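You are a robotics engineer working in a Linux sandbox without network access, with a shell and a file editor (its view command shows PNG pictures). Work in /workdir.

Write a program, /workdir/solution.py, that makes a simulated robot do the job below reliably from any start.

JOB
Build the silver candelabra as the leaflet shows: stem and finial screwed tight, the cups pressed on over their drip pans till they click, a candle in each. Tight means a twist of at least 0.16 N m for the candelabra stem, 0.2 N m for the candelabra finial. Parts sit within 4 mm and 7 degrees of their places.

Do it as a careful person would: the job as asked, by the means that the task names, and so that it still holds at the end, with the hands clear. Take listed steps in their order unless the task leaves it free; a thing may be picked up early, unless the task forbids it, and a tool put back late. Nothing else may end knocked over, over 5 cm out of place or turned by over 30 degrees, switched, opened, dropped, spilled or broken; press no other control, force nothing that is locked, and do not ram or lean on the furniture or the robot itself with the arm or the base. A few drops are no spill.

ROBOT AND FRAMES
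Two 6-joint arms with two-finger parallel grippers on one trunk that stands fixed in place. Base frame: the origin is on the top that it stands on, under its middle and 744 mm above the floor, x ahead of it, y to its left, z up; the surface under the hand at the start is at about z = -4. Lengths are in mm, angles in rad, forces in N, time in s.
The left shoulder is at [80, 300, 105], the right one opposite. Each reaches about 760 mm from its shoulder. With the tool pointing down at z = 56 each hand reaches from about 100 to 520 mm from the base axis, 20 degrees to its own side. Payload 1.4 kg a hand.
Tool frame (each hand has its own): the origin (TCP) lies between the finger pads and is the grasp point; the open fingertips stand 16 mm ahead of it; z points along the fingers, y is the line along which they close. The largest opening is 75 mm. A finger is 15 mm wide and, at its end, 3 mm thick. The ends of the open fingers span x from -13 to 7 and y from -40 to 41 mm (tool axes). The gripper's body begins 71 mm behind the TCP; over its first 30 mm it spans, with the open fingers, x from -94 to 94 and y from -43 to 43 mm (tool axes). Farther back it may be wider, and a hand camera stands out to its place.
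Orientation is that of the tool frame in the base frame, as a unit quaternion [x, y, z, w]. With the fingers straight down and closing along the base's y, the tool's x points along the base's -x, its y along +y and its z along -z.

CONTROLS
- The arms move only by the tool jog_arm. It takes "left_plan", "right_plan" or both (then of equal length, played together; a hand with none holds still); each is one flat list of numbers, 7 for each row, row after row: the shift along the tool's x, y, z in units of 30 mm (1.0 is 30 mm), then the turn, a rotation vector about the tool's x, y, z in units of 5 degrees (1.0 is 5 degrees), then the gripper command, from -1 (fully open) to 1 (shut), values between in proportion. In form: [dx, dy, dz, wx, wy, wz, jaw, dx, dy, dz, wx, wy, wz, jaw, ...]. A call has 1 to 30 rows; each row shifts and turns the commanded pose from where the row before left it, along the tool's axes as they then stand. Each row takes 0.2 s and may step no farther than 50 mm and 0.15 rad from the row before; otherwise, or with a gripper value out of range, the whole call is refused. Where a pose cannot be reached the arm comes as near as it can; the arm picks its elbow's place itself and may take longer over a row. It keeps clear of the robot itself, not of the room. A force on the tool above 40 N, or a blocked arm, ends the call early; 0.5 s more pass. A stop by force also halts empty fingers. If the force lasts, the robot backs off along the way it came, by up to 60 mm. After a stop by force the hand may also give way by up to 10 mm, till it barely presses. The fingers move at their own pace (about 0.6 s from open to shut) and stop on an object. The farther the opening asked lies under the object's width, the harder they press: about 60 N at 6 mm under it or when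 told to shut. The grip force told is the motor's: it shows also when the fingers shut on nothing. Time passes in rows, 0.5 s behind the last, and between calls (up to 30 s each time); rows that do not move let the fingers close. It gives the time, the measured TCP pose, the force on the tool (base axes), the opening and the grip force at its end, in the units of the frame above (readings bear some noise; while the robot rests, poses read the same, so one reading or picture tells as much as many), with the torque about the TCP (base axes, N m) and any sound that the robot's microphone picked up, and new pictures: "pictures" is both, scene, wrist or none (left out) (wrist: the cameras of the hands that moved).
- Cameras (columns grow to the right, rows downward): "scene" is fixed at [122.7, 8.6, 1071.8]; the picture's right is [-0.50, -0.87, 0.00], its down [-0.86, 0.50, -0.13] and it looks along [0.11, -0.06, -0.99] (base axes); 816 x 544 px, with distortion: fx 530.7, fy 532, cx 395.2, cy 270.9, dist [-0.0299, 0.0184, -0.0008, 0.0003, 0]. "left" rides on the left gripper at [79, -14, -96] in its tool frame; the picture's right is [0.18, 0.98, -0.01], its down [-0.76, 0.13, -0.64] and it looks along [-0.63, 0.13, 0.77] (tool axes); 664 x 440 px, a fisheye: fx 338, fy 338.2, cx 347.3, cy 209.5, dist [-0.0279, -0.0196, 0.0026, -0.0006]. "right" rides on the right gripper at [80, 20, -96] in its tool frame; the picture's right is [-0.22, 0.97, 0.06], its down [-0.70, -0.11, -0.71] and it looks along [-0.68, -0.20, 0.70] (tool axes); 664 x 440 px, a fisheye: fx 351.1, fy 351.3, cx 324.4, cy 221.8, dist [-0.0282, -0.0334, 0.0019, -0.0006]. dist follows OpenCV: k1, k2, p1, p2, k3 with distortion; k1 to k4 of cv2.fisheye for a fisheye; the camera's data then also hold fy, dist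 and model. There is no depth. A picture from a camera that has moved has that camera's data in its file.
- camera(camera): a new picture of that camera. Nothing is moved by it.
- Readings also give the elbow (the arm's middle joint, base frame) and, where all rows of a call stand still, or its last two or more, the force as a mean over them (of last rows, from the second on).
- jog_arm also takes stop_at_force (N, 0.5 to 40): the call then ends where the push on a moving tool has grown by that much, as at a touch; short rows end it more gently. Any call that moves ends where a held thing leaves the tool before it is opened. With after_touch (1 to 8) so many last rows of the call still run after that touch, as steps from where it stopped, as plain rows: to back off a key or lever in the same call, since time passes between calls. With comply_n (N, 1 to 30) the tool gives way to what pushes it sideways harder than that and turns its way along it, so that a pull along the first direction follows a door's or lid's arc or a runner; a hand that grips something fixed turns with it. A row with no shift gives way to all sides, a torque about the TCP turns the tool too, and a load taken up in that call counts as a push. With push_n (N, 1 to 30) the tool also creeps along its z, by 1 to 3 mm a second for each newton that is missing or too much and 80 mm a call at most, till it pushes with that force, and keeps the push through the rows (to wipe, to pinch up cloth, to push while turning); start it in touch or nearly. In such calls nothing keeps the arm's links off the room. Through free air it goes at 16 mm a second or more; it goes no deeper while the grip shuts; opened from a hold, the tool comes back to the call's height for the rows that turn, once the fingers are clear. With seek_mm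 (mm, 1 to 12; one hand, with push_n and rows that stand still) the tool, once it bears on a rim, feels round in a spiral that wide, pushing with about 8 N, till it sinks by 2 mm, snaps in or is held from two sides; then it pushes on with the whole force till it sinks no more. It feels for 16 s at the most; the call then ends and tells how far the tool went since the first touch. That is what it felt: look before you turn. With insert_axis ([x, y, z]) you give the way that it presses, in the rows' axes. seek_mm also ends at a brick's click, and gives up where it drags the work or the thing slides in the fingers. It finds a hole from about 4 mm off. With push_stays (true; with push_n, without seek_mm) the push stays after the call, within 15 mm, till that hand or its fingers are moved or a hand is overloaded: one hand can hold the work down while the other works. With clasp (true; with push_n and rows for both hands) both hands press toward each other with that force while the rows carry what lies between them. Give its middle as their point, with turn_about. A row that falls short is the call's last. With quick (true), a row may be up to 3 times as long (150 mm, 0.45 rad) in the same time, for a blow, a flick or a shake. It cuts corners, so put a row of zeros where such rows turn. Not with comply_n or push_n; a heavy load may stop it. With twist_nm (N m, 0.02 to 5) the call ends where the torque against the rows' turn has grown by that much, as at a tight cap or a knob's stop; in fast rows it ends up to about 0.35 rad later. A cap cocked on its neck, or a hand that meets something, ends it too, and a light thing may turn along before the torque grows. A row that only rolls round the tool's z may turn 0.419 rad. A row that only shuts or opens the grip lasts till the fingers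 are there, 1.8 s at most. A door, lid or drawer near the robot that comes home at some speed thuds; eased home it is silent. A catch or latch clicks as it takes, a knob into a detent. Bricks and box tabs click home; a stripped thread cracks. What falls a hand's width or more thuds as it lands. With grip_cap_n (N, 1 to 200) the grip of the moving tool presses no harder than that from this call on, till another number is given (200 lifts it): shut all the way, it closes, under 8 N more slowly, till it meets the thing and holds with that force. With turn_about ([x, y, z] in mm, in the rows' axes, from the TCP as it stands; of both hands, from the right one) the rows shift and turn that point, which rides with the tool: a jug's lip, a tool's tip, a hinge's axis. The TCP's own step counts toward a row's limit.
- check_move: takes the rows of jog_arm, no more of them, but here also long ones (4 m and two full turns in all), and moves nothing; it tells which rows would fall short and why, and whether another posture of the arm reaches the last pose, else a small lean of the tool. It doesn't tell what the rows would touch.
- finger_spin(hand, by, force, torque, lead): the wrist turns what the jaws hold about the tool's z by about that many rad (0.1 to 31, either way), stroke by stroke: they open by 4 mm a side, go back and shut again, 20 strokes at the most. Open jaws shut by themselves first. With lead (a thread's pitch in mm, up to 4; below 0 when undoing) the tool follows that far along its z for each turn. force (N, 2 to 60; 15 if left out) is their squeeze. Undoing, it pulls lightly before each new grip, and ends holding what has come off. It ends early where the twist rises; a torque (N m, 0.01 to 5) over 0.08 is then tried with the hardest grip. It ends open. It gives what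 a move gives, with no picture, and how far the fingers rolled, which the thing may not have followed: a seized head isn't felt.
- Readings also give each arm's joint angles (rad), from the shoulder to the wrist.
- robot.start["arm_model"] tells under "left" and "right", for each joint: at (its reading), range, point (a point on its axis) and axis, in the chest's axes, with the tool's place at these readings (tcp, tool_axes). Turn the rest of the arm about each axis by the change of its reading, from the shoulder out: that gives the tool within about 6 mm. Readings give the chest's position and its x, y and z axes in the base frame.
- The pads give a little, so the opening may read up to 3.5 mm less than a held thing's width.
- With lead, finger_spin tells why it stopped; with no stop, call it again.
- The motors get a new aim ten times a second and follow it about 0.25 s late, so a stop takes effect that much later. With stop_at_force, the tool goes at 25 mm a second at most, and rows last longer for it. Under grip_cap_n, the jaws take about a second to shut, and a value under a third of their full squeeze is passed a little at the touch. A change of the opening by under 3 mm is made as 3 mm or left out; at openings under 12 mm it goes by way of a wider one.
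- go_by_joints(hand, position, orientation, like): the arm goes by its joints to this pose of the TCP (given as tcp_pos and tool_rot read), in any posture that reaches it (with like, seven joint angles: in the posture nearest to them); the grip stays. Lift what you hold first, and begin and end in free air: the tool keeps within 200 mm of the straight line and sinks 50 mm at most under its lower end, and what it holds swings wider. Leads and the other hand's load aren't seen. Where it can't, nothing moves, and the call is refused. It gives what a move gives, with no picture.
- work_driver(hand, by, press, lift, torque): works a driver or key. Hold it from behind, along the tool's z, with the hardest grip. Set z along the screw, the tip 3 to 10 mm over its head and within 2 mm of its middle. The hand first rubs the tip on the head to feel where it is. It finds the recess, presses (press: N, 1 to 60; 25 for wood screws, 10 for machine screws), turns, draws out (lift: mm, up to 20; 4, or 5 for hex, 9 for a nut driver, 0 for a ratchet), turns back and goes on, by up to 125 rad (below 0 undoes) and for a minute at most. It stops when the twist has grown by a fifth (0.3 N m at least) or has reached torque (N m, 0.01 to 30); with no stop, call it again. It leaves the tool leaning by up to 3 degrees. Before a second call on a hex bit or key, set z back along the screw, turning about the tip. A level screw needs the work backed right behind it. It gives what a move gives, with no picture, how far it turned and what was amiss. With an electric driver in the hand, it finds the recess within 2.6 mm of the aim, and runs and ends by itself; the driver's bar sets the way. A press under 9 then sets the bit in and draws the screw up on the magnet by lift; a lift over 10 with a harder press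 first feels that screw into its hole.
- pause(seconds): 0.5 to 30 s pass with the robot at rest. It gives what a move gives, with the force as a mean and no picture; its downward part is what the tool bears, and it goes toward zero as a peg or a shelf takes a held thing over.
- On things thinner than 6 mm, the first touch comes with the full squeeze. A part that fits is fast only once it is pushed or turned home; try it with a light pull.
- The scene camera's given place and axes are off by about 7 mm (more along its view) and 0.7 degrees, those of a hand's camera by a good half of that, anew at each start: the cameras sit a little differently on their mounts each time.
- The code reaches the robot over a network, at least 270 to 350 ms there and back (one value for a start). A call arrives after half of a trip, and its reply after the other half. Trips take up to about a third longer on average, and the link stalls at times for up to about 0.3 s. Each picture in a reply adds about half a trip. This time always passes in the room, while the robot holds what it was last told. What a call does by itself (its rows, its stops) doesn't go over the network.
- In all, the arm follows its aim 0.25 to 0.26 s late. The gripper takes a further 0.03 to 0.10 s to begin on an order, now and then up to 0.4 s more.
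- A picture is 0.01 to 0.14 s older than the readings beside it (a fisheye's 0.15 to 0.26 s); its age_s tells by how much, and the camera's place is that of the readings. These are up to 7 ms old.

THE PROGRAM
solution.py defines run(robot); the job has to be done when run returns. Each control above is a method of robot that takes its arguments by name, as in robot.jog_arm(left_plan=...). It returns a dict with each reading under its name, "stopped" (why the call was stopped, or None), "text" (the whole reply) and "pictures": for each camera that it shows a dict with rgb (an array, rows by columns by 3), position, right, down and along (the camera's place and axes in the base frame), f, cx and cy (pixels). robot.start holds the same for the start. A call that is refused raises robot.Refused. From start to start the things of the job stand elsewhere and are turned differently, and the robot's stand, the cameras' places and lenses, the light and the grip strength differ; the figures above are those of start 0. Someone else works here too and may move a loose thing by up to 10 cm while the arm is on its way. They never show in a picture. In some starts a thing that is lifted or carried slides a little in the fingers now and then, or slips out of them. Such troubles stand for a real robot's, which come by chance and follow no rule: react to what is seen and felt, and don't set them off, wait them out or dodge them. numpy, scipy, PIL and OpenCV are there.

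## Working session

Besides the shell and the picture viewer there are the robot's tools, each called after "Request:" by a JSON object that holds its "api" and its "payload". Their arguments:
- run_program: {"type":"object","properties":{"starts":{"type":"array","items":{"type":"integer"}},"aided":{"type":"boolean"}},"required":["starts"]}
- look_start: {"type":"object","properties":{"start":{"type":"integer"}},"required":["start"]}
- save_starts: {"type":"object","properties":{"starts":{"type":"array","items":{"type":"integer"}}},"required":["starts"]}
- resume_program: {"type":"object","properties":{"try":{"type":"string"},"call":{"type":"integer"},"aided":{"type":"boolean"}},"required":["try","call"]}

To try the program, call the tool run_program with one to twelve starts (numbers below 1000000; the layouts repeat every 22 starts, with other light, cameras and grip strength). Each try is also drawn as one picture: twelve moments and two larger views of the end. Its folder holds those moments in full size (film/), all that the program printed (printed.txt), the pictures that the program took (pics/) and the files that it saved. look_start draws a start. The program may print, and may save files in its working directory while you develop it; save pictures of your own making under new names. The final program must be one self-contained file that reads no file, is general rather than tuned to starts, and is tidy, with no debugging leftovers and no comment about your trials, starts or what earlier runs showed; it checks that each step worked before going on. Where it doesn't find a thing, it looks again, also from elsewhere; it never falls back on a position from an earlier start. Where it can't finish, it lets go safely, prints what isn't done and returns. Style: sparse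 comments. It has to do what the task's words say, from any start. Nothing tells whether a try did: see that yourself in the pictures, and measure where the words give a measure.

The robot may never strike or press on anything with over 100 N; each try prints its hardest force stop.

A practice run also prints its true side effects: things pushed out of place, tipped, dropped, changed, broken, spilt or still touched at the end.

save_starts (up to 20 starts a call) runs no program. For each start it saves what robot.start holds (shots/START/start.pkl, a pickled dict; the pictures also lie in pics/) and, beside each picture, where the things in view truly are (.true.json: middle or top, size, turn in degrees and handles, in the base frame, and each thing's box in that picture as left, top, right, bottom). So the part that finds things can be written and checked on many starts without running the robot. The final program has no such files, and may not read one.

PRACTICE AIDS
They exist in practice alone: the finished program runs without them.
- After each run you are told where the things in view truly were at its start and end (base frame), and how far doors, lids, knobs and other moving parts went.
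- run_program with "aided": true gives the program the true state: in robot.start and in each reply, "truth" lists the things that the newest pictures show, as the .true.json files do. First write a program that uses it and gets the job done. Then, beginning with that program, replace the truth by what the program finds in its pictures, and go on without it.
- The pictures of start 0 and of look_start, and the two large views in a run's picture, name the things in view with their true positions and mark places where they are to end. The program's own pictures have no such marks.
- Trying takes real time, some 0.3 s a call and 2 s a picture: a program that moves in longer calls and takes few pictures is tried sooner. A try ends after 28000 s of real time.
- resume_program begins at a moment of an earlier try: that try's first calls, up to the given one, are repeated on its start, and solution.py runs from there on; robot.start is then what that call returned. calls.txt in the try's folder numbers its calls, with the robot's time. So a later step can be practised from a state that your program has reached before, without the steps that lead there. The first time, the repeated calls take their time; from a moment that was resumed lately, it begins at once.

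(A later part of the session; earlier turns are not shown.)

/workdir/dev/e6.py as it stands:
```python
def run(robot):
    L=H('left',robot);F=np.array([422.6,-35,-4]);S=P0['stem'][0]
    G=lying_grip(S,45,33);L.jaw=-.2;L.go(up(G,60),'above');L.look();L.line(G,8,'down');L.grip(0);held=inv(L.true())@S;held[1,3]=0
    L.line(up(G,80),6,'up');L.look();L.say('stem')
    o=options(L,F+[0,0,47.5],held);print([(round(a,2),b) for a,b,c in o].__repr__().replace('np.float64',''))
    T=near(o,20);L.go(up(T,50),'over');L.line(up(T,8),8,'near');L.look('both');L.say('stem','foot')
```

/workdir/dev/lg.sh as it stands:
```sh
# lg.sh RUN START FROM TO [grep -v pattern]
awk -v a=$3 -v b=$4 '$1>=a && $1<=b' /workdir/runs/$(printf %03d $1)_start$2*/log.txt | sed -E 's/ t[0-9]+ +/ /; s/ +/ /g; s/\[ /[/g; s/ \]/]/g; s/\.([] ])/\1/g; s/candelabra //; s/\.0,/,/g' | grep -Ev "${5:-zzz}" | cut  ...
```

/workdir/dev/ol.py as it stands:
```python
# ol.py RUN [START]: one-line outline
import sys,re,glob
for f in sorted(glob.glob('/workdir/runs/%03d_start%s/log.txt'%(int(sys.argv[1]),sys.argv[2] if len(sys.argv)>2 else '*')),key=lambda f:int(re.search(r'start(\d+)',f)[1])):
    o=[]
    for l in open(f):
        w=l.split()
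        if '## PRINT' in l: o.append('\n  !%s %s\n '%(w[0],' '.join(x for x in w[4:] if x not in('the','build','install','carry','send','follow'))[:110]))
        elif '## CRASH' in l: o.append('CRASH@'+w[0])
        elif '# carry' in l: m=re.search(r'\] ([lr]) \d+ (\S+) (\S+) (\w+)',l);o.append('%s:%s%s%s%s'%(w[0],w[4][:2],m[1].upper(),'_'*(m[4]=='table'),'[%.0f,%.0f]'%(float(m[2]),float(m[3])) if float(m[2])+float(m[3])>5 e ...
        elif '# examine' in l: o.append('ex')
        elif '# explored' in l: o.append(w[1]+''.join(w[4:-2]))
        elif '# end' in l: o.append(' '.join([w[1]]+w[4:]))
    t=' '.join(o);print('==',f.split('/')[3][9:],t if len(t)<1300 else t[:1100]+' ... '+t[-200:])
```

Request:
{"api": "run_program", "payload": {"starts": [125,169,184,189,193,194,240,178,186,192], "aided": true}}

```text
start 125: the program ran to its end; ended at 3527 s after 1340 calls; force stops 0; side effects: none; picture: runs/042_start125/film.png
truly, at the start (base frame, mm): candelabra foot middle [368.0, -191.0, 16.0], turned 140.0 degrees; candelabra hub middle [402.0, -33.0, 7.0], turned 164.0 degrees; candelabra arm middle [235.0, 160.0, 12.0], turned -179.0 degrees; drip pan middle [252.0, -373.0, 14.0], turned -154.0 degrees; red candle middle [261.0, -524.0, 47.0], turned 39.0 degrees; candelabra arm middle [212.0, 21.0, 8.0], turned 107.0 degrees; drip pan middle [331.0, -368.0, 14.0], turned -71.0 degrees; red candle middle [341.0, -520.0, 47.0], turned -55.0 degrees; candelabra arm middle [439.0, 167.0, 11.0], turned -166.0 degrees; drip pan middle [411.0, -363.0, 14.0], turned 77.0 degrees; red candle middle [421.0, -515.0, 47.0], turned 122.0 degrees; candelabra arm middle [435.0, 207.0, 32.0], turned 6.0 degrees; drip pan middle [491.0,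 -358.0, 14.0], turned -155.0 degrees; red candle middle [496.0, -482.0, 47.0], turned 102.0 degrees; candelabra stem middle [88.0, 89.0, 7.0], turned -174.0 degrees; candelabra finial middle [561.0, 121.0, 6.0], turned 57.0 degrees
truly, at the end (base frame, mm): candelabra foot middle [290.0, -182.0, 16.0], turned 134.0 degrees; candelabra hub middle [289.0, -182.0, 123.0], turned 141.0 degrees; candelabra arm middle [241.0, -144.0, 142.0], turned 141.0 degrees; drip pan middle [214.0, -122.0, 160.0], turned -165.0 degrees; red candle middle [351.0, -103.0, 222.0], turned 69.0 degrees; candelabra arm middle [327.0, -134.0, 142.0], turned 51.0 degrees; drip pan middle [229.0, -257.0, 160.0], turned -36.0 degrees; red candle middle [367.0, -244.0, 222.0], turned -66.0 degrees; candelabra arm middle [337.0, -220.0, 142.0], turned -39.0 degrees; drip pan middle [349.0, -106.0, 160.0], turned 140.0 degrees; red candle middle [226.0, -258.0, 222.0], turned 131.0 degrees; candelabra arm middle [251.0, -229.0, 142.0], turned -129.0 degrees; drip pan middle [364.0, -242.0, 160.0], turned -88.0 degrees; red candle middle [211.0, -120.0, 222.0], turned -119.0 degrees; candelabra stem middle [290.0, -182.0, 86.0], turned -128.0 degrees; candelabra finial middle [290.0, -182.0, 167.0], turned -172.0 degrees
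The candelabra is built.

start 169: the program ran to its end; ended at 3371 s after 1316 calls; force stops 0; side effects: none; picture: runs/042_start169/film.png
truly, at the start (base frame, mm): candelabra foot middle [368.0, -191.0, 16.0], turned 140.0 degrees; candelabra hub middle [402.0, -33.0, 7.0], turned 164.0 degrees; candelabra arm middle [235.0, 160.0, 12.0], turned -179.0 degrees; drip pan middle [252.0, -373.0, 14.0], turned -154.0 degrees; red candle middle [261.0, -524.0, 47.0], turned 39.0 degrees; candelabra arm middle [212.0, 21.0, 8.0], turned 107.0 degrees; drip pan middle [331.0, -368.0, 14.0], turned -71.0 degrees; red candle middle [341.0, -520.0, 47.0], turned -55.0 degrees; candelabra arm middle [439.0, 167.0, 11.0], turned -166.0 degrees; drip pan middle [411.0, -363.0, 14.0], turned 77.0 degrees; red candle middle [421.0, -515.0, 47.0], turned 122.0 degrees; candelabra arm middle [435.0, 207.0, 32.0], turned 6.0 degrees; drip pan middle [491.0, -358.0, 14.0], turned -155.0 degrees; red candle middle [496.0, -482.0, 47.0], turned 102.0 degrees; candelabra stem middle [88.0, 89.0, 7.0], turned -174.0 degrees; candelabra finial middle [561.0, 121.0, 6.0], turned 57.0 degrees
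truly, at the end (base frame, mm): candelabra foot middle [364.0, -193.0, 16.0], turned 134.0 degrees; candelabra hub middle [364.0, -193.0, 123.0], turned 93.0 degrees; candelabra arm middle [303.0, -196.0, 142.0], turned -177.0 degrees; drip pan middle [369.0, -290.0, 160.0], turned 150.0 degrees; red candle middle [359.0, -94.0, 222.0], turned 71.0 degrees; candelabra arm middle [425.0, -190.0, 142.0], turned 3.0 degrees; drip pan middle [359.0, -96.0, 160.0], turned -28.0 degrees; red candle middle [264.0, -198.0, 222.0], turned -42.0 degrees; candelabra arm middle [361.0, -132.0, 142.0], turned 93.0 degrees; drip pan middle [267.0, -198.0, 160.0], turned 85.0 degrees; red candle middle [463.0, -188.0, 222.0], turned 152.0 degrees; candelabra arm middle [367.0, -254.0, 142.0], turned -87.0 degrees; drip pan middle [460.0, -188.0, 160.0], turned -156.0 degrees; red candle middle [369.0, -293.0, 222.0], turned 83.0 degrees; candelabra stem middle [364.0, -193.0, 86.0], turned -71.0 degrees; candelabra finial middle [364.0, -193.0, 167.0], turned -173.0 degrees
The candelabra is built.

start 184: the program ran to its end; ended at 2851 s after 1196 calls; force stops 0; side effects: none; picture: runs/042_start184/film.png
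truly, at the start (base frame, mm): candelabra foot middle [350.0, -130.0, 17.0], turned -101.0 degrees; candelabra hub middle [382.0, 79.0, 12.0], turned -123.0 degrees; candelabra arm middle [257.0, -59.0, 2.0], turned 157.0 degrees; drip pan middle [199.0, -296.0, 15.0], turned -99.0 degrees; red candle middle [176.0, -446.0, 48.0], turned 179.0 degrees; candelabra arm middle [303.0, 161.0, 14.0], turned 177.0 degrees; drip pan middle [278.0, -309.0, 15.0], turned 156.0 degrees; red candle middle [255.0, -459.0, 48.0], turned 69.0 degrees; candelabra arm middle [168.0, 121.0, 6.0], turned -116.0 degrees; drip pan middle [358.0, -321.0, 15.0], turned -155.0 degrees; red candle middle [334.0, -471.0, 48.0], turned -24.0 degrees; candelabra arm middle [525.0, 135.0, 6.0], turned -19.0 degrees; drip pan middle [437.0, -333.0, 15.0], turned 42.0 degrees; red candle middle [413.0, -484.0, 48.0], turned 99.0 degrees; candelabra stem middle [216.0, -127.0, 7.0], turned -154.0 degrees; candelabra finial middle [427.0, -64.0, 7.0], turned 97.0 degrees
truly, at the end (base frame, mm): candelabra foot middle [348.0, -135.0, 17.0], turned -110.0 degrees; candelabra hub middle [347.0, -135.0, 123.0], turned -131.0 degrees; candelabra arm middle [387.0, -89.0, 143.0], turned 49.0 degrees; drip pan middle [274.0, -72.0, 161.0], turned 62.0 degrees; red candle middle [272.0, -70.0, 223.0], turned -32.0 degrees; candelabra arm middle [308.0, -182.0, 143.0], turned -131.0 degrees; drip pan middle [421.0, -199.0, 161.0], turned 114.0 degrees; red candle middle [412.0, -60.0, 223.0], turned 101.0 degrees; candelabra arm middle [301.0, -96.0, 143.0], turned 139.0 degrees; drip pan middle [285.0, -210.0, 161.0], turned -90.0 degrees; red candle middle [422.0, -201.0, 223.0], turned -23.0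 degrees; candelabra arm middle [393.0, -176.0, 143.0], turned -41.0 degrees; drip pan middle [411.0, -63.0, 161.0], turned 89.0 degrees; red candle middle [285.0, -213.0, 223.0], turned 90.0 degrees; candelabra stem middle [348.0, -135.0, 87.0], turned 43.0 degrees; candelabra finial middle [348.0, -135.0, 168.0], turned 9.0 degrees
The candelabra is built.

start 189: the program ran to its end; ended at 2909 s after 1180 calls; force stops 0; side effects: none; picture: runs/042_start189/film.png
truly, at the start (base frame, mm): candelabra foot middle [391.0, -292.0, 14.0], turned 92.0 degrees; candelabra hub middle [233.0, -159.0, 2.0], turned -17.0 degrees; candelabra arm middle [176.0, -91.0, -1.0], turned 143.0 degrees; drip pan middle [260.0, -431.0, 12.0], turned 95.0 degrees; red candle middle [236.0, -579.0, 46.0], turned -158.0 degrees; candelabra arm middle [560.0, 109.0, -1.0], turned 130.0 degrees; drip pan middle [340.0, -428.0, 12.0], turned -88.0 degrees; red candle middle [345.0, -580.0, 46.0], turned -134.0 degrees; candelabra arm middle [417.0, -103.0, -1.0], turned 167.0 degrees; drip pan middle [420.0, -426.0, 12.0], turned -108.0 degrees; red candle middle [425.0, -578.0, 46.0], turned -26.0 degrees; candelabra arm middle [334.0, 57.0, 11.0], turned -123.0 degrees; drip pan middle [500.0, -423.0, 12.0], turned 71.0 degrees; red candle middle [505.0, -575.0, 46.0], turned 130.0 degrees; candelabra stem middle [509.0, -182.0, 5.0], turned -146.0 degrees; candelabra finial middle [167.0, -258.0, 4.0], turned -100.0 degrees
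truly, at the end (base frame, mm): candelabra foot middle [390.0, -291.0, 14.0], turned 91.0 degrees; candelabra hub middle [390.0, -292.0, 121.0], turned 57.0 degrees; candelabra arm middle [423.0, -241.0, 140.0], turned 57.0 degrees; drip pan middle [337.0, -373.0, 158.0], turned 153.0 degrees; red candle middle [473.0, -347.0, 220.0], turned -162.0 degrees; candelabra arm middle [356.0, -343.0, 140.0], turned -123.0 degrees; drip pan middle [471.0, -345.0, 158.0], turned -89.0 degrees; red candle middle [334.0, -375.0, 220.0], turned 178.0 degrees; candelabra arm middle [440.0, -325.0, 140.0], turned -33.0 degrees; drip pan middle [309.0, -239.0, 158.0], turned -159.0 degrees; red candle middle [306.0, -237.0, 220.0], turned -18.0 degrees; candelabra arm middle [339.0, -258.0, 140.0], turned 147.0 degrees; drip pan middle [442.0, -211.0, 158.0], turned 56.0 degrees; red candle middle [444.0, -208.0, 220.0], turned 150.0 degrees; candelabra stem middle [390.0, -291.0, 84.0], turned 124.0 degrees; candelabra finial middle [390.0, -291.0, 166.0], turned 179.0 degrees
The candelabra is built.

start 193: the program ran to its end; ended at 2751 s after 1175 calls; force stops 0; side effects: none; picture: runs/042_start193/film.png
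truly, at the start (base frame, mm): candelabra foot middle [323.0, -294.0, 20.0], turned -149.0 degrees; candelabra hub middle [487.0, -45.0, 15.0], turned 77.0 degrees; candelabra arm middle [332.0, 22.0, 13.0], turned -172.0 degrees; drip pan middle [274.0, -451.0, 18.0], turned 94.0 degrees; red candle middle [317.0, -597.0, 51.0], turned -117.0 degrees; candelabra arm middle [347.0, -120.0, 5.0], turned -121.0 degrees; drip pan middle [351.0, -429.0, 18.0], turned -86.0 degrees; red candle middle [394.0, -574.0, 51.0], turned 28.0 degrees; candelabra arm middle [180.0, 70.0, 10.0], turned 17.0 degrees; drip pan middle [428.0, -406.0, 18.0], turned -74.0 degrees; red candle middle [471.0, -552.0, 51.0], turned 19.0 degrees; candelabra arm middle [461.0, -133.0, 5.0], turned -179.0 degrees; drip pan middle [504.0, -383.0, 18.0], turned -147.0 degrees; red candle middle [547.0, -529.0, 51.0], turned 173.0 degrees; candelabra stem middle [452.0, 24.0, 18.0], turned 146.0 degrees; candelabra finial middle [181.0, -58.0, 11.0], turned 138.0 degrees
truly, at the end (base frame, mm): candelabra foot middle [349.0, -240.0, 20.0], turned -161.0 degrees; candelabra hub middle [348.0, -240.0, 126.0], turned 55.0 degrees; candelabra arm middle [313.0, -290.0, 146.0], turned -125.0 degrees; drip pan middle [293.0, -321.0, 164.0], turned 135.0 degrees; red candle middle [266.0, -184.0, 226.0], turned -104.0 degrees; candelabra arm middle [298.0, -206.0, 146.0], turned 145.0 degrees; drip pan middle [427.0, -296.0, 164.0], turned -73.0 degrees; red candle middle [291.0, -322.0, 226.0], turned 98.0 degrees; candelabra arm middle [383.0, -190.0, 146.0], turned 55.0 degrees; drip pan middle [269.0, -186.0, 164.0], turned -57.0 degrees; red candle middle [405.0, -158.0, 226.0], turned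 28.0 degrees; candelabra arm middle [398.0, -275.0, 146.0], turned -35.0 degrees; drip pan middle [403.0, -160.0, 164.0], turned -166.0 degrees; red candle middle [430.0, -297.0, 226.0], turned 167.0 degrees; candelabra stem middle [349.0, -240.0, 90.0], turned -138.0 degrees; candelabra finial middle [349.0, -240.0, 171.0], turned -90.0 degrees
The candelabra is built.

start 194: the program ran to its end; ended at 2688 s after 1119 calls; force stops 0; side effects: none; picture: runs/042_start194/film.png
truly, at the start (base frame, mm): candelabra foot middle [271.0, -206.0, 22.0], turned -157.0 degrees; candelabra hub middle [432.0, -155.0, 9.0], turned -103.0 degrees; candelabra arm middle [169.0, -32.0, 11.0], turned -132.0 degrees; drip pan middle [259.0, -470.0, 20.0], turned 148.0 degrees; red candle middle [292.0, -619.0, 53.0], turned -52.0 degrees; candelabra arm middle [327.0, 50.0, 19.0], turned -75.0 degrees; drip pan middle [337.0, -453.0, 20.0], turned 52.0 degrees; red candle middle [370.0, -601.0, 53.0], turned 57.0 degrees; candelabra arm middle [458.0, 104.0, 35.0], turned -87.0 degrees; drip pan middle [416.0, -436.0, 20.0], turned -22.0 degrees; red candle middle [448.0, -584.0, 53.0], turned 166.0 degrees; candelabra arm middle [411.0, -52.0, 15.0], turned 154.0 degrees; drip pan middle [494.0, -418.0, 20.0], turned -125.0 degrees; red candle middle [526.0, -567.0, 53.0], turned 130.0 degrees; candelabra stem middle [295.0, -70.0, 20.0], turned 97.0 degrees; candelabra finial middle [528.0, 93.0, 12.0], turned 65.0 degrees
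truly, at the end (base frame, mm): candelabra foot middle [336.0, -204.0, 22.0], turned -168.0 degrees; candelabra hub middle [335.0, -205.0, 128.0], turned -29.0 degrees; candelabra arm middle [282.0, -175.0, 148.0], turned 151.0 degrees; drip pan middle [251.0, -157.0, 166.0], turned -144.0 degrees; red candle middle [286.0, -292.0, 228.0], turned -60.0 degrees; candelabra arm middle [388.0, -234.0, 148.0], turned -29.0 degrees; drip pan middle [420.0, -253.0, 166.0], turned 83.0 degrees; red candle middle [383.0, -117.0, 228.0], turned 73.0 degrees; candelabra arm middle [305.0, -258.0, 148.0], turned -119.0 degrees; drip pan middle [382.0, -120.0, 166.0], turned 38.0 degrees; red candle middle [248.0, -157.0, 228.0], turned -160.0 degrees; candelabra arm middle [365.0, -151.0, 148.0], turned 61.0 degrees; drip pan middle [288.0, -289.0, 166.0], turned -63.0 degrees; red candle middle [422.0, -253.0, 228.0], turned 135.0 degrees; candelabra stem middle [336.0, -204.0, 92.0], turned 152.0 degrees; candelabra finial middle [336.0, -204.0, 173.0], turned -177.0 degrees
The candelabra is built.

start 240: the program ran to its end; ended at 3296 s after 1413 calls; force stops 0; side effects: none; picture: runs/042_start240/film.png
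truly, at the start (base frame, mm): candelabra foot middle [259.0, -392.0, 15.0], turned -93.0 degrees; candelabra hub middle [163.0, -239.0, 2.0], turned 27.0 degrees; candelabra arm middle [554.0, -644.0, 11.0], turned -166.0 degrees; drip pan middle [497.0, -143.0, 13.0], turned 104.0 degrees; red candle middle [461.0, 5.0, 46.0], turned 109.0 degrees; candelabra arm middle [548.0, -276.0, 0.0], turned 102.0 degrees; drip pan middle [419.0, -162.0, 13.0], turned 75.0 degrees; red candle middle [383.0, -14.0, 46.0], turned 59.0 degrees; candelabra arm middle [569.0, -35.0, 0.0], turned 90.0 degrees; drip pan middle [342.0, -181.0, 13.0], turned -36.0 degrees; red candle middle [306.0, -33.0, 46.0], turned 63.0 degrees; candelabra arm middle [675.0, -641.0, 7.0], turned -15.0 degrees; drip pan middle [264.0, -200.0, 13.0], turned -78.0 degrees; red candle middle [228.0, -52.0, 46.0], turned 64.0 degrees; candelabra stem middle [490.0, -343.0, 5.0], turned 161.0 degrees; candelabra finial middle [332.0, -507.0, 5.0], turned -153.0 degrees
truly, at the end (base frame, mm): candelabra foot middle [365.0, -360.0, 15.0], turned -118.0 degrees; candelabra hub middle [365.0, -360.0, 121.0], turned -118.0 degrees; candelabra arm middle [394.0, -306.0, 141.0], turned 62.0 degrees; drip pan middle [320.0, -445.0, 159.0], turned -19.0 degrees; red candle middle [412.0, -272.0, 221.0], turned 92.0 degrees; candelabra arm middle [419.0, -388.0, 141.0], turned -28.0 degrees; drip pan middle [411.0, -274.0, 159.0], turned 22.0 degrees; red candle middle [453.0, -407.0, 221.0], turned 54.0 degrees; candelabra arm middle [336.0, -413.0, 141.0], turned -118.0 degrees; drip pan middle [279.0, -315.0, 159.0], turned -12.0 degrees; red candle middle [317.0, -447.0, 221.0], turned 40.0 degrees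; candelabra arm middle [311.0, -331.0, 141.0], turned 152.0 degrees; drip pan middle [450.0, -406.0, 159.0], turned -71.0 degrees; red candle middle [276.0, -315.0, 221.0], turned 28.0 degrees; candelabra stem middle [365.0, -360.0, 85.0], turned -88.0 degrees; candelabra finial middle [365.0, -360.0, 166.0], turned 50.0 degrees
The candelabra is built.

start 178: the program ran to its end; ended at 2755 s after 1137 calls; force stops 0; side effects: none; picture: runs/042_start178/film.png
truly, at the start (base frame, mm): candelabra foot middle [341.0, -127.0, 20.0], turned -135.0 degrees; candelabra hub middle [148.0, 60.0, 8.0], turned -74.0 degrees; candelabra arm middle [277.0, 154.0, 14.0], turned 143.0 degrees; drip pan middle [234.0, -304.0, 18.0], turned -83.0 degrees; red candle middle [252.0, -455.0, 52.0], turned 89.0 degrees; candelabra arm middle [533.0, 193.0, 10.0], turned 96.0 degrees; drip pan middle [313.0, -295.0, 18.0], turned -10.0 degrees; red candle middle [332.0, -446.0, 52.0], turned 67.0 degrees; candelabra arm middle [352.0, 106.0, 14.0], turned -141.0 degrees; drip pan middle [393.0, -285.0, 18.0], turned -83.0 degrees; red candle middle [411.0, -436.0, 52.0], turned 5.0 degrees; candelabra arm middle [474.0, 171.0, 14.0], turned -80.0 degrees; drip pan middle [472.0, -275.0, 18.0], turned -71.0 degrees; red candle middle [490.0, -426.0, 52.0], turned 94.0 degrees; candelabra stem middle [174.0, -152.0, 11.0], turned -159.0 degrees; candelabra finial middle [414.0, 155.0, 18.0], turned -174.0 degrees
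truly, at the end (base frame, mm): candelabra foot middle [339.0, -128.0, 20.0], turned -138.0 degrees; candelabra hub middle [339.0, -129.0, 127.0], turned -120.0 degrees; candelabra arm middle [369.0, -76.0, 147.0], turned 60.0 degrees; drip pan middle [388.0, -45.0, 165.0], turned -128.0 degrees; red candle middle [252.0, -78.0, 227.0], turned 134.0 degrees; candelabra arm middle [308.0, -181.0, 147.0], turned -120.0 degrees; drip pan middle [422.0, -178.0, 165.0], turned -98.0 degrees; red candle middle [287.0, -214.0, 227.0], turned 67.0 degrees; candelabra arm middle [286.0, -98.0, 147.0], turned 150.0 degrees; drip pan middle [290.0, -212.0, 165.0], turned -96.0 degrees; red candle middle [388.0, -42.0, 227.0], turned 3.0 degrees; candelabra arm middle [391.0, -160.0, 147.0], turned -30.0 degrees; drip pan middle [255.0, -79.0, 165.0], turned 47.0 degrees; red candle middle [424.0, -179.0, 227.0], turned 73.0 degrees; candelabra stem middle [339.0, -128.0, 91.0], turned 167.0 degrees; candelabra finial middle [339.0, -128.0, 172.0], turned 123.0 degrees
The candelabra is built.

start 186: the program ran to its end; ended at 2691 s after 1121 calls; force stops 0; side effects: none; picture: runs/042_start186/film.png
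truly, at the start (base frame, mm): candelabra foot middle [224.0, -158.0, 14.0], turned 129.0 degrees; candelabra hub middle [287.0, 38.0, 10.0], turned 97.0 degrees; candelabra arm middle [350.0, 165.0, 9.0], turned -92.0 degrees; drip pan middle [184.0, -325.0, 12.0], turned -76.0 degrees; red candle middle [200.0, -477.0, 46.0], turned 159.0 degrees; candelabra arm middle [114.0, -42.0, -1.0], turned 57.0 degrees; drip pan middle [264.0, -317.0, 12.0], turned 115.0 degrees; red candle middle [279.0, -468.0, 46.0], turned -35.0 degrees; candelabra arm middle [141.0, 139.0, 3.0], turned -135.0 degrees; drip pan middle [343.0, -309.0, 12.0], turned 64.0 degrees; red candle middle [359.0, -460.0, 46.0], turned 53.0 degrees; candelabra arm middle [478.0, 192.0, 6.0], turned 44.0 degrees; drip pan middle [423.0, -300.0, 12.0], turned 71.0 degrees; red candle middle [439.0, -451.0, 46.0], turned -69.0 degrees; candelabra stem middle [386.0, 48.0, 13.0], turned -121.0 degrees; candelabra finial middle [411.0, -43.0, 4.0], turned -15.0 degrees
truly, at the end (base frame, mm): candelabra foot middle [331.0, -128.0, 14.0], turned 115.0 degrees; candelabra hub middle [330.0, -128.0, 121.0], turned 150.0 degrees; candelabra arm middle [383.0, -159.0, 140.0], turned -30.0 degrees; drip pan middle [247.0, -79.0, 158.0], turned 129.0 degrees; red candle middle [243.0, -79.0, 220.0], turned -174.0 degrees; candelabra arm middle [361.0, -75.0, 140.0], turned 60.0 degrees; drip pan middle [379.0, -45.0, 158.0], turned -144.0 degrees; red candle middle [278.0, -214.0, 221.0], turned -14.0 degrees; candelabra arm middle [277.0, -98.0, 140.0], turned 150.0 degrees; drip pan middle [282.0, -212.0, 158.0], turned 98.0 degrees; red candle middle [380.0, -42.0, 220.0], turned 103.0 degrees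; candelabra arm middle [299.0, -181.0, 140.0], turned -120.0 degrees; drip pan middle [414.0, -177.0, 158.0], turned 66.0 degrees; red candle middle [416.0, -178.0, 220.0], turned -63.0 degrees; candelabra stem middle [331.0, -128.0, 84.0], turned -108.0 degrees; candelabra finial middle [331.0, -128.0, 166.0], turned 146.0 degrees
The candelabra is built.

start 192: the program ran to its end; ended at 2828 s after 1147 calls; force stops 0; side effects: none; picture: runs/042_start192/film.png
truly, at the start (base frame, mm): candelabra foot middle [359.0, -339.0, 15.0], turned -63.0 degrees; candelabra hub middle [315.0, -124.0, 10.0], turned 63.0 degrees; drip pan middle [152.0, -456.0, 13.0], turned 73.0 degrees; red candle middle [138.0, -607.0, 46.0], turned 46.0 degrees; candelabra arm middle [113.0, -45.0, 0.0], turned -37.0 degrees; drip pan middle [231.0, -463.0, 13.0], turned -128.0 degrees; red candle middle [218.0, -614.0, 46.0], turned -167.0 degrees; candelabra arm middle [488.0, -126.0, 8.0], turned 156.0 degrees; drip pan middle [311.0, -470.0, 13.0], turned 106.0 degrees; red candle middle [298.0, -621.0, 46.0], turned -4.0 degrees; candelabra arm middle [432.0, -246.0, 0.0], turned -28.0 degrees; drip pan middle [391.0, -477.0, 13.0], turned -5.0 degrees; red candle middle [371.0, -600.0, 46.0], turned -116.0 degrees; candelabra stem middle [238.0, -235.0, 6.0], turned -167.0 degrees; candelabra finial middle [324.0, -31.0, 13.0], turned -95.0 degrees; candle cup middle [249.0, -537.0, 12.0], turned -37.0 degrees
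truly, at the end (base frame, mm): candelabra foot middle [343.0, -341.0, 15.0], turned -81.0 degrees; candelabra hub middle [343.0, -340.0, 121.0], turned -42.0 degrees; candelabra arm middle [302.0, -385.0, 141.0], turned -132.0 degrees; drip pan middle [408.0, -269.0, 159.0], turned 178.0 degrees; red candle middle [267.0, -275.0, 221.0], turned 169.0 degrees; candelabra arm middle [297.0, -300.0, 141.0], turned 138.0 degrees; drip pan middle [271.0, -275.0, 159.0], turned -177.0 degrees; red candle middle [275.0, -414.0, 221.0], turned -61.0 degrees; candelabra arm middle [388.0, -382.0, 141.0], turned -42.0 degrees; drip pan middle [278.0, -412.0, 159.0], turned 34.0 degrees; red candle middle [416.0, -408.0, 221.0], turned 91.0 degrees; candelabra arm middle [384.0, -295.0, 141.0], turned 48.0 degrees; drip pan middle [414.0, -405.0, 159.0], turned -104.0 degrees; red candle middle [409.0, -266.0, 221.0], turned -13.0 degrees; candelabra stem middle [343.0, -341.0, 85.0], turned 93.0 degrees; candelabra finial middle [343.0, -341.0, 166.0], turned 168.0 degrees
The candelabra is built.
```

```bash
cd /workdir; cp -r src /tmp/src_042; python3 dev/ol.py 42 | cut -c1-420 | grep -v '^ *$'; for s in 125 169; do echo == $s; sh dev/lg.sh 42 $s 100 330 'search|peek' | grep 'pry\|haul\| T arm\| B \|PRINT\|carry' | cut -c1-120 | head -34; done
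```

```text
== 125 t266{} 109:stR_ 127:stR 
  !142 foot is gone insert gauge
  178:stR 275:huR 306:fiL_ 327:fiR ex 469:arL_ 531:arL_ 
  !579 left arm stopped: row 1 (row 1: arm would meet robot's body; short by 8.0 mm and 0.035 rad) set_down put_down 
  596:arL_ 613:arL 646:arL 680:arL 
  !685 arm is gone pick take_hold
  ex 707:arL 745:arR[1,5] 801:paR 839:paR 871:paR 906:paR 944:cuR_ 964:cuR 1000:cuR_ 1018:cuR 1057:cuR_ 1075:cuL 1118:cuR_ 1138:cuL 1184:caR 1220:caR 1253:caR 1287:caR 
  !1338 The candelabra is built.
  t3527 real 5031 busy 4313 cpu 421 mem 382
== 169 t224{} ex 234:stR_ 251:stR 346:huR 377:fiL_ 398:fiR 532:arL 568:arR 607:arL 644:arR[1,6] 706:paR 754:paR 792:paR 827:paR 860:cuR 900:cuR_ 918:cuR 959:cuR_ 976:cuR 1017:cuR_ 1034:cuL 1077:caR 1109:caR 1139:caR 
  !1147 right arm stopped: stopped in row 1 (right hand): held thing left tool; commanded pose is now measured one pic
  1163:caR 1195:caR 
  !1316 The candelabra is built.
  t3371 real 5128 busy 4518 cpu 337 mem 366
== 178 t231{} 103:stR 199:huR 237:fiL 372:arL 409:arL 459:arL_ 479:arR 536:arL[2,8] 
  !554 goal is out of reach better_hand hand_over take_hold reach move route
  580:arL[2,8] 635:paR 668:paR 702:paR 736:paL 
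  !742 pan is gone pick take_hold
  758:paR 789:cuR 828:cuR 866:cuR_ 883:cuR 919:cuR_ 935:cuL 980:caR 1017:caR 1051:caR 1084:caR 
  !1137 The candelabra is built.
  t2755 real 4134 busy 3464 cpu 351 mem 372
== 184 t230{} 103:cuR_ 119:stL 220:huR 253:fiR_ 272:fiR 407:cuR_ 426:arL 459:arL 498:arL 551:arR[1,6] 613:paR 648:paR 680:paR 752:paR 
  !769 pan sits badly in fingers insert check_hold
  793:paR 827:cuL 865:cuL 900:cuR_ 921:cuR ex 971:cuR_ 1003:cuL 1043:caR 1077:caR 1106:caR 1140:caR 
  !1196 The candelabra is built.
  t2851 real 4151 busy 3425 cpu 385 mem 376
== 186 t229{} 103:stR 255:huR 289:fiL_ 308:fiR 440:arL 471:arL 506:arR_ 527:arR 560:arL[2,6] 
  !572 arm is gone pick check_hold
  582:arL[1,8] 635:paR 666:paR 701:paR 738:paR 773:cuR 818:cuR 852:cuR_ 870:cuR 908:cuR_ 925:cuR 963:caR 997:caR 1032:caR 1067:caR 
  !1121 The candelabra is built.
  t2691 real 4030 busy 3248 cpu 411 mem 376
== 189 t231{} 103:cuR_ 120:stR_ 137:stR 232:huR 263:fiR 396:arL 430:arR 487:arL[1,7] 540:arL[2,8] 614:paR 649:paR 685:paR 723:paR 758:cuR 801:cuR_ 819:cuR ex 867:cuR_ 
  !877 cup is gone set_down put_down reach move check_hold
  ex 910:cuL_ 930:cuR 972:cuR_ 988:cuL 1030:caR 1064:caR 1095:caR 1129:caR 
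  !1180 The candelabra is built.
  t2908 real 4185 busy 3516 cpu 366 mem 383
== 192 t230{} ex 112:stR 217:huR 250:fiR 396:arR 433:arR 465:arL[2,7] 519:arL[1,8] 
  !531 arm is gone pick check_hold
  544:arL[2,8] 605:paR 642:paR 678:paR 712:paR 749:cuR 792:cuR_ 811:cuR 846:cuR_ 863:cuL 906:cuR_ 927:cuR 966:caR 1001:caR 1036:caR 1074:caR 
  !1147 The candelabra is built.
  t2828 real 4193 busy 3541 cpu 357 mem 375
== 193 t224{} 103:stR 252:huR 283:fiR 415:arL 472:arR 510:arL[2,6] 
  !530 other hand misses arm better_hand hand_over
  553:arL[1,7] 
  !563 arm is gone pick take_hold
  572:arL[4,6] 625:arL[1,8] 685:paR 718:paR 759:paR 792:paR 826:cuR ex 875:cuR 913:cuR 949:cuR_ 966:cuL 1008:caR 1043:caR 1092:caR 1125:caR 
  !1175 The candelabra is built.
  t2750 real 4040 busy 3311 cpu 387 mem 375
== 194 t224{} 103:stR 250:huR 280:fiL_ 300:fiR 439:arL 478:arL 510:arR 561:arR 599:paR 634:paR 668:paR 700:paR ex 749:cuR 785:cuR_ 801:cuR 838:cuR_ 855:cuL 
  !862 cup is gone pick take_hold
  874:cuL 906:cuR_ 927:cuR 972:caR 1002:caR 1033:caR 1065:caR 
  !1119 The candelabra is built.
  t2688 real 4118 busy 3275 cpu 447 mem 375
== 240 t408{} 160:stR 
  !171 stem is gone pick check_hold
  181:stR 
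  !296 right arm stopped: row 1 (row 1: arm can't take that pose from this posture; short by 0.0 mm and 0.07 rad) scr
  ex 394:huR_ 411:huR 449:fiR 
  !460 finial is gone insert reach move check_hold
  484:fiR 607:arR 639:arR_ 660:arL[2,7] 717:arL[2,8] ex 
  !796 arm is gone examine
  ex 814:arR[21,10] 878:paR 911:paR 946:paR 985:paR 1026:cuR 1070:cuR_ 1088:cuR 1125:cuR_ 1141:cuL 1191:cuR_ 1211:cuR 1249:caR 1280:caR 1317:caR 1357:caR 
  !1413 The candelabra is built.
  t3296 real 4633 busy 3895 cpu 427 mem 384
== 125
109 # carry stem [97 87 9] r 161 1.4 0.0 table [205 -64 13] lean 90
127 # carry stem [200 -127 9] r 9 0.3 0.7 seat [375 -193 28] lean 57
142 ## PRINT the foot is gone build install carry insert gauge
178 # carry stem [135 -103 9] r 10 0.7 0.8 seat [302 -179 29] lean 61
275 # carry hub [410 -35 8] r 4 0.1 0.1 seat [298 -183 114] lean 25
306 # carry finial [568 118 6] l 11 1.9 0.0 table [462 -106 6] lean 61
327 # carry finial [436 -85 8] r 10 0.3 0.7 seat [298 -183 136] lean 61
== 169
112 # pry
125 l haul 8.9 [414.7 203.7 55.7] lag [-0.2 -4.5 -3.8 2.6 -0.4 -0.5] F [-1.1 0.3 -17.5] [-2 25 8] o 7.6
129 l haul 8.9 [414.3 204.3 55.8] lag [-0.2 -4.5 -3.8 2.5 -0.5 -0.5] F [-0.9 0.6 -17.3] [-8 25 10] o 7.6
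133 l haul 9.4 [414.8 204.8 56.2] lag [-0.1 -4.5 -3.6 2.5 -0.6 -0.5] F [-0.8 0.8 -16.9] [-8 26 7] o 8.0
137 l haul 9.6 [415.3 206 56.5] lag [-0 -4.5 -3.6 2.5 -0.6 -0.2] F [-0.6 1.2 -16.5] [-17 25 4] o 8.0
141 l haul 16.3 [420.5 206.4 63.2] lag [-0 -4.2 -2.4 2.2 -0.9 0.4] F [1.3 0.5 -10.9] [1 10 -14] o 8.0
145 l haul 17.0 [420.1 206.5 63.9] lag [-0 -4.1 -2.4 2.1 -0.9 0.4] F [1.1 -0.1 -10.8] [6 6 -19] o 8.0
149 l haul 17.0 [420.1 206.5 63.9] lag [-0 -4.1 -2.4 2.1 -0.9 0.4] F [1.1 0.1 -10.7] [3 13 -9] o 8.0
153 l haul 17.1 [419.9 206.5 63.9] lag [-0 -4.1 -2.4 2.1 -0.9 0.4] F [1.3 0.2 -10.5] [7 11 -5] o 8.0
157 l haul 17.1 [419.9 206.5 63.9] lag [-0 -4.1 -2.4 2.1 -0.9 0.4] F [1.4 -0 -10.4] [13 16 -9] o 8.0
161 l haul 17.1 [419.4 206.6 63.9] lag [-0 -4.1 -2.4 2 -0.9 0.4] F [1.3 -0.2 -10.3] [14 15 -7] o 8.0
165 l haul 18.3 [420 206.5 65.1] lag [-0 -4 -2.3 2 -0.9 0.4] F [1.4 -0.4 -10.1] [14 12 -4] o 8.0
173 # pry
188 l haul 5.0 [413.9 208.7 52.9] lag [0 -4.6 -4.4 3.3 -1.6 -0.2] F [-2.6 1.1 -22.6] [40 45 6] o 7.2
189 T arm [433, 206, 44.0] yaw 7.0 tilt 24 d [-9 0.7 9.5]
193 l haul 5.1 [413.2 208.6 52.9] lag [0 -4.6 -4.4 3.2 -1.6 -0.5] F [-2.7 0.7 -23] [54 44 10] o 7.6
197 l haul 7.4 [412.9 209.7 55.2] lag [0.1 -4.6 -3.9 2.5 -1.4 0.1] F [-1.9 1 -20.5] [35 27 -4] o 7.2
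201 l haul 12.4 [414.3 210.5 60.2] lag [0.3 -4.6 -2.8 1.4 -1.4 0.3] F [-0.1 0.7 -13.7] [21 4 -8] o 7.6
205 l haul 41.6 [419 203.5 89.4] lag [0 -1.4 -0.5 0.2 -0.3 0.3] F [-0.4 0.2 -2.2] [4 -3 0] o 7.2
234 # carry stem [96 88 9] r 78 1.6 0.0 table [191 -136 13] lean 81
251 # carry stem [188 -199 10] r 9 0.3 0.7 seat [374 -193 28] lean 57
```

```bash
cd /workdir && sh dev/lg.sh 42 125 460 615 'search|peek' | cut -c1-125 | head -52; echo; sh dev/lg.sh 42 169 204 234 'search|peek' | cut -c1-125; grep -h '!! ' runs/042_start125/log.txt | cut -c1-200 | head -5
```

```text
469 # carry arm [453 183 36] l 193 0.5 0.3 table [178 -112 2] lean 60
469 # pry
472 take_hold l arm 0.22 [3.9 -3.7 -0] [-1.1 -0.4 4.5]
483 l haul 10.2 [474.3 211.1 54.4] lag [-0.2 -4.7 -3.6 0.4 4.7 0] F [0 0.1 -13.7] [2 14 9] o 20.8
487 l haul 10.1 [473.2 211.5 54.3] lag [-0.2 -4.7 -3.6 0.2 4.7 0] F [0.1 0 -13.5] [-2 15 10] o 20.8
491 l haul 10.1 [472.7 211.7 54.3] lag [-0.2 -4.7 -3.6 0.1 4.7 0] F [0.2 0.1 -13.6] [5 17 10] o 20.8
495 l haul 10.1 [472.5 211.9 54.3] lag [-0.2 -4.7 -3.6 0 4.6 0] F [0.1 -0 -13.7] [2 20 7] o 20.8
499 l haul 10.1 [472 212.1 54.3] lag [-0.2 -4.7 -3.6 -0.1 4.6 0] F [0.1 0.1 -13.6] [6 19 8] o 20.8
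503 l haul 10.2 [471.6 212.6 54.4] lag [-0.2 -4.7 -3.6 -0.2 4.5 0] F [0.2 0.2 -13.8] [5 28 8] o 20.8
507 l haul 10.3 [471.7 212.9 54.5] lag [-0.2 -4.7 -3.6 -0.2 4.4 0] F [0.3 0.3 -13.7] [3 24 6] o 20.8
511 l haul 11.3 [476.3 209.4 55.5] lag [-0.3 -4.7 -3.4 0.4 4.6 1.6] F [0 0.3 -12.9] [-12 -5 -16] o 20.2
515 l haul 11.3 [475.5 209.8 55.4] lag [-0.3 -4.7 -3.4 0.3 4.6 1.1] F [-0.7 -1.2 -13.1] [0 -11 -10] o 20.2
519 l haul 11.3 [475.3 210 55.5] lag [-0.3 -4.7 -3.4 0.3 4.6 0.8] F [-0.8 -1.4 -13.3] [6 -12 -6] o 20.2
523 l haul 11.5 [475.4 209.8 55.7] lag [-0.3 -4.7 -3.3 0.3 4.7 0.6] F [-0.5 -1.7 -13.7] [8 -6 4] o 20.2
531 # carry arm [453 183 36] l 193 0.5 0.3 table [178 -112 2] lean 60
531 # pry
534 take_hold l arm 0.17 [4 -4.4 -1.7] [-0.8 2.1 2.1]
544 l haul 12.2 [474 210.8 56.8] lag [-0.3 -5 -3.1 0.3 3.4 0.4] F [-0.2 -1.8 -12.7] [24 6 3] o 20.2
545 T arm [434, 167, 19.0] yaw -162.0 tilt 102 d [-19.3 -16.1 -16.5]
545 B
549 l haul 12.8 [473.1 211.1 57.4] lag [-0.3 -5 -3.1 0.1 3.5 0] F [-0.2 -1.7 -12.8] [22 11 -4] o 20.2
553 l haul 17.7 [473.1 210.1 62.2] lag [-0.3 -4.4 -2.7 -0.2 3.8 -0.3] F [-0.6 -1.6 -12.2] [6 -5 2] o 20.2
557 l haul 22.0 [473.2 209.2 66.6] lag [-0.3 -4 -2.3 -0.5 4.1 -0.3] F [-1 -1.2 -11.2] [8 1 0] o 20.2
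561 l haul 23.4 [473.3 209.1 68] lag [-0.3 -3.9 -2.3 -0.6 4.1 -0.3] F [-2 -1.2 -10.3] [11 -8 5] o 20.2
565 l haul 53.0 [487.2 214 97.5] lag [-0.2 -1.3 -0.5 0 0.9 0.3] F [0.8 -0.6 -1.3] [-2 -5 2] o 19.8
571 hold l arm 0.16 [3.6 -2.4 -1] [-10.3 -6.8 21.9]
574 hold l arm 0.19 [-3.5 2.7 -5.5] [15 -2.2 1]
579 !! {'left hand out of reach, approached as far as the arm can': "row 1 (row 1: the arm would meet the robot's body; short
579 ## PRINT the left arm stopped: row 1 (row 1: the arm would meet the robot's body; short by 8.0 mm and 0.035 rad) build in
579 # recover
579 !! refused go_by_joints it found no way there; nothing moved
581 !! {'left hand out of reach, approached as far as the arm can': "row 1 (row 1: the arm would meet the robot's body; short
581 !! refused go_by_joints it found no way there; nothing moved
584 settle moved [0.3 0 -4 -0.3 -0.7 -0.7] lag [0.3 -0.4 -1.3 0.5 0.3 -0.1]
596 refit rll host4 0.36 [-1.1 -0.7 -0.1] [0 0 -0.2]
596 shows rll hub 0.31 [-0 -0.5 0.1] [-0.5 0.7 -0.1]
596 shows rll stem 0.29 [0.2 -0.1 0.4] [0.4 0.3 0.2]
596 shows rll finial 0.24 [-0.1 -0.4 0] [0.4 -1 -0.1]
596 # carry arm [447 165 14] l 129 0.4 0.1 table [110 -64 2] lean 102
597 !! {'heard': 'thud'}
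599 take_hold l arm 0.30 [-5.8 2.9 -0.6] [-1.7 -0.1 4.7]
603 hold l arm 0.34 [1.6 0.2 -0] [1.3 4 1.3]
603 picked 7.7
603 T arm [428, 170, 54.0] yaw -164.0 tilt 106 d [-14.4 4.2 -3]
607 hold l arm 0.40 [0.1 0.1 -0.4] [-0.3 -3.4 0.8]
613 put_down l arm 0.28 [2.9 2.4 -2.2] [-2.8 -1.9 1.7]
613 # carry arm [143 -86 6] l 398 1.2 0.6 seat [313 -196 135] lean 67

205 l haul 41.6 [419 203.5 89.4] lag [0 -1.4 -0.5 0.2 -0.3 0.3] F [-0.4 0.2 -2.2] [4 -3 0] o 7.2
211 hold l arm 0.43 [0 0.5 -13.4] [-3.1 27 -3.2]
214 hold l arm 0.33 [0.4 1.3 -1.1] [0 3.1 -0.6]
234 # carry stem [96 88 9] r 78 1.6 0.0 table [191 -136 13] lean 81
263 t682 !! {'stopped': 'stopped in row 13 (right hand): the torque grew by the amount asked; the commanded pose is now the measured one', 'stopped in row 13 (right hand)':
445 t1116 !! {'stopped': 'stopped in row 21 (right hand): the torque grew by the amount asked; the commanded pose is now the measured one', 'stopped in row 21 (right hand)':
579 t1760 !! {'left hand out of reach, approached as far as the arm can': "row 1 (row 1: the arm would meet the robot's body; short by 8.0 mm and 0.035 rad)"}
579 t1760 !! refused go_by_joints it found no way there; nothing moved
581 t1763 !! {'left hand out of reach, approached as far as the arm can': "row 1 (row 1: the arm would meet the robot's body; short by 6.0 mm and 0.017 rad)"}
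```

```bash
cd /workdir && cat dev/yw.py; python3 dev/yw.py 042 2>&1 | cut -c1-330 | head -40; grep -h felt runs/042_*/log.txt | sed -E 's/np.float64//g; s/[()]//g' | cut -c1-110 | head -40
```

```text
# true yaw of stem/hub/finial relative to the foot over a run: python3 dev/yw.py RUN
import pickle,glob,sys,numpy as np
for d in sorted(glob.glob('/workdir/runs/%s*'%sys.argv[1])):
    last=None;o=[]
    for f in sorted(glob.glob(d+'/v*.pkl')):
        D=pickle.load(open(f,'rb'))
        if not any(k=='finial' and pl for k,p,pl in D['parts']): continue
        T={k:t for t in D['truth'] for k in ('foot','stem','hub','finial') if t['name'].endswith('candelabra '+k)}
        if len(T)<4: continue
        y=np.array([T[k]['yaw'] for k in ('foot','stem','hub','finial')]);v=np.r_[T['foot']['centre'][:2],y[0],(np.diff(y)+180)%360-180].round()
        if last is None or np.abs(v-last).max()>1.5: o.append('%d:%s'%(int(f[-8:-4]),' '.join('%d'%a for a in v)));last=v
    print(d[-11:],' | '.join(o[:14]))
42_start125 365:290 -182 134 97 -90 56 | 457:290 -182 134 97 -90 46 | 1248:290 -182 134 97 -91 48
42_start169 440:364 -193 134 153 164 101 | 532:364 -193 134 153 164 93 | 791:364 -193 134 155 164 93
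42_start178 280:339 -128 -138 -56 73 -110 | 372:339 -128 -138 -56 72 -117
42_start184 311:349 -132 -106 153 -172 145 | 407:348 -135 -110 153 -173 138 | 747:348 -135 -110 154 -174 140
42_start186 349:331 -128 115 138 -103 6 | 440:331 -128 115 137 -103 -3
42_start189 304:390 -292 91 33 -65 131 | 396:390 -291 91 32 -65 121 | 465:390 -291 91 34 -66 121 | 593:390 -291 91 33 -64 120 | 608:390 -291 91 33 -66 121 | 801:390 -291 91 32 -67 123 | 1059:390 -291 91 34 -68 123
42_start192 310:345 -341 -78 173 -134 -146 | 396:343 -341 -80 173 -135 -150
42_start193 323:350 -240 -160 23 -165 -138 | 415:349 -240 -161 23 -166 -147 | 1120:349 -240 -161 23 -167 -145
42_start194 342:336 -204 -168 -40 179 -138 | 439:336 -204 -168 -41 178 -148
42_start240 515:366 -361 -117 29 -30 178 | 607:366 -361 -117 29 -31 169 | 872:365 -360 -118 31 -31 168
271 t693 r felt [0, 0.34, 0.35, 0.51] [ 294.9 -186.1   74.3] lag [ 0.8 -0.5  0.5 -1.7  1.2  2.3] F [ 3.  -2.9 
453 t1130 r felt [0, 0.38, 0.39, 0.46] [ 295.7 -183.9  179.3] lag [ 0.2 -1.3 -0.6 -0.6  1.3  3. ] F [ 2.2 -0.5
342 t1112 r felt [0, 0.44, 0.47] [ 369.9 -197.7   77.2] lag [ 0.7 -1.   0.7 -1.   0.9  1.9] F [ 4.9 -2.6  1.1]
528 t1574 r felt [0, 0.36, 0.46, 0.47] [ 368.6 -198.   179.2] lag [ 0.4 -1.2  0.9 -1.   1.5  3.1] F [ 2.4 -0.8
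195 t497 r felt [0, 0.53, 0.63] [ 334.3 -134.2   82.6] lag [ 0.6 -1.   1.  -1.4  1.7  2.9] F [ 3.4 -3.3  1.8] 
368 t940 r felt [0, 0.31, 0.41, 0.49] [ 334.7 -133.3  184. ] lag [ 0.5 -1.1  0.4 -0.4  1.3  3.1] F [ 4.6 -1.1 
216 t534 r felt [0, 0.31, 0.36, 0.45, 0.58] [ 337.2 -139.1   76.6] lag [ 0.4 -0.7  0.6 -1.4  1.   2.6] F [ 2.9
403 t975 r felt [0, 0.36, 0.52] [ 339.8 -139.9  181.7] lag [ 0.5 -0.9  0.8 -0.5  1.3  3.3] F [3.2 0.9 2. ] [ 1
197 t518 r felt [0, 0.27, 0.31, 0.34, 0.49, 0.58] [ 228.4 -155.4   77.6] lag [-0.9 -0.6 -0.8  1.  -1.   2.8] F
251 t641 r felt [0, 0.33, 0.52] [ 330.3 -131.8   76.5] lag [ 0.7 -0.7  0.8 -1.4  1.3  2.2] F [ 4.8 -2.   1.9] 
436 t1110 r felt [0, 0.42, 0.59] [ 329.7 -130.5  177.7] lag [ 0.5 -1.   0.6 -0.7  1.8  3.5] F [4.4 0.1 1.5] [1
228 t582 r felt [0, 0.32, 0.33, 0.53] [ 385.8 -296.1   72.9] lag [ 0.5 -1.5  0.8 -1.2  1.7  2.1] F [ 2.9 -3.3 
392 t1031 r felt [0, 0.32, 0.4, 0.51] [ 387.6 -295.3  178.4] lag [ 0.4 -1.   0.8 -0.8  1.8  3.2] F [ 2.6 -1.9 
213 t526 r felt [0, 0.35, 0.42, 0.58] [ 362.  -342.9   75.3] lag [ 0.4 -1.2  0.5 -0.9  1.5  3. ] F [ 1.9 -2.  
392 t992 r felt [0, 0.41, 0.45] [ 349.6 -342.8  177.8] lag [ 0.5 -1.3  0.8 -1.2  1.3  2.7] F [ 2.7 -2.5  0.9] 
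191 t485 r felt [0, 0.34, 0.35, 0.51] [ 309.5 -298.2   78.8] lag [ 0.6 -1.1  0.7 -1.7  1.4  2.9] F [-0.1 -3.8 
248 t608 r felt [0, 0.34, 0.43, 0.59] [ 341.4 -244.4   84.2] lag [ 0.6 -0.6  0.8 -1.2  1.   2.8] F [ 1.4 -4.4 
411 t1035 r felt [0, 0.35, 0.48, 0.56] [ 340.7 -245.2  184.7] lag [ 0.4 -1.1 -0.1 -0.8  1.1  3.4] F [ 2.3 -2.5
194 t503 r felt [0, 0.26, 0.35, 0.32, 0.4, 0.58] [ 272.3 -203.3   88. ] lag [-1.3  0.8 -0.2  0.1 -1.   3.1] F 
246 t617 r felt [0, 0.51, 0.58] [ 332.3 -206.2   86.5] lag [ 0.5 -0.7  0.7 -1.2  1.5  3.1] F [ 2.5 -2.5  1.7] 
435 t1070 r felt [0, 0.35, 0.48, 0.61] [ 329.6 -205.2  187.7] lag [ 0.3 -0.9  0.8 -1.   1.8  3.4] F [ 2.4 -0.9
252 t628 r felt [0, 0.05, 0.13, 0.07, 0.06, 0.05, 0.1, 0.05, 0.08] [ 249.  -389.2   80.8] lag [-0.5 -0.9  0.6 
295 t760 r felt [0, 0.27, 0.35, 0.5] [ 249.1 -389.7   80.2] lag [-0.9  0.9 -1.2  0.9 -0.9  2.4] F [-2.7  3.4 -
326 t823 r felt [0, 0.5, 0.66] [ 253.6 -392.4   80.5] lag [-1.1  0.8 -0.8  1.2 -1.2  2.8] F [-3.2  3.6 -1. ] [
376 t926 r felt [0, 0.31, 0.32, 0.48, 0.54] [ 350.7 -361.4   78. ] lag [ 0.5 -0.8  0.5 -0.8  1.3  3.4] F [ 2.8
603 t1463 r felt [0, 0.34, 0.49, 0.6] [ 351.1 -358.3  182.8] lag [ 0.1 -1.1  1.  -0.9  1.4  3.9] F [ 2.3 -2.6 
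```

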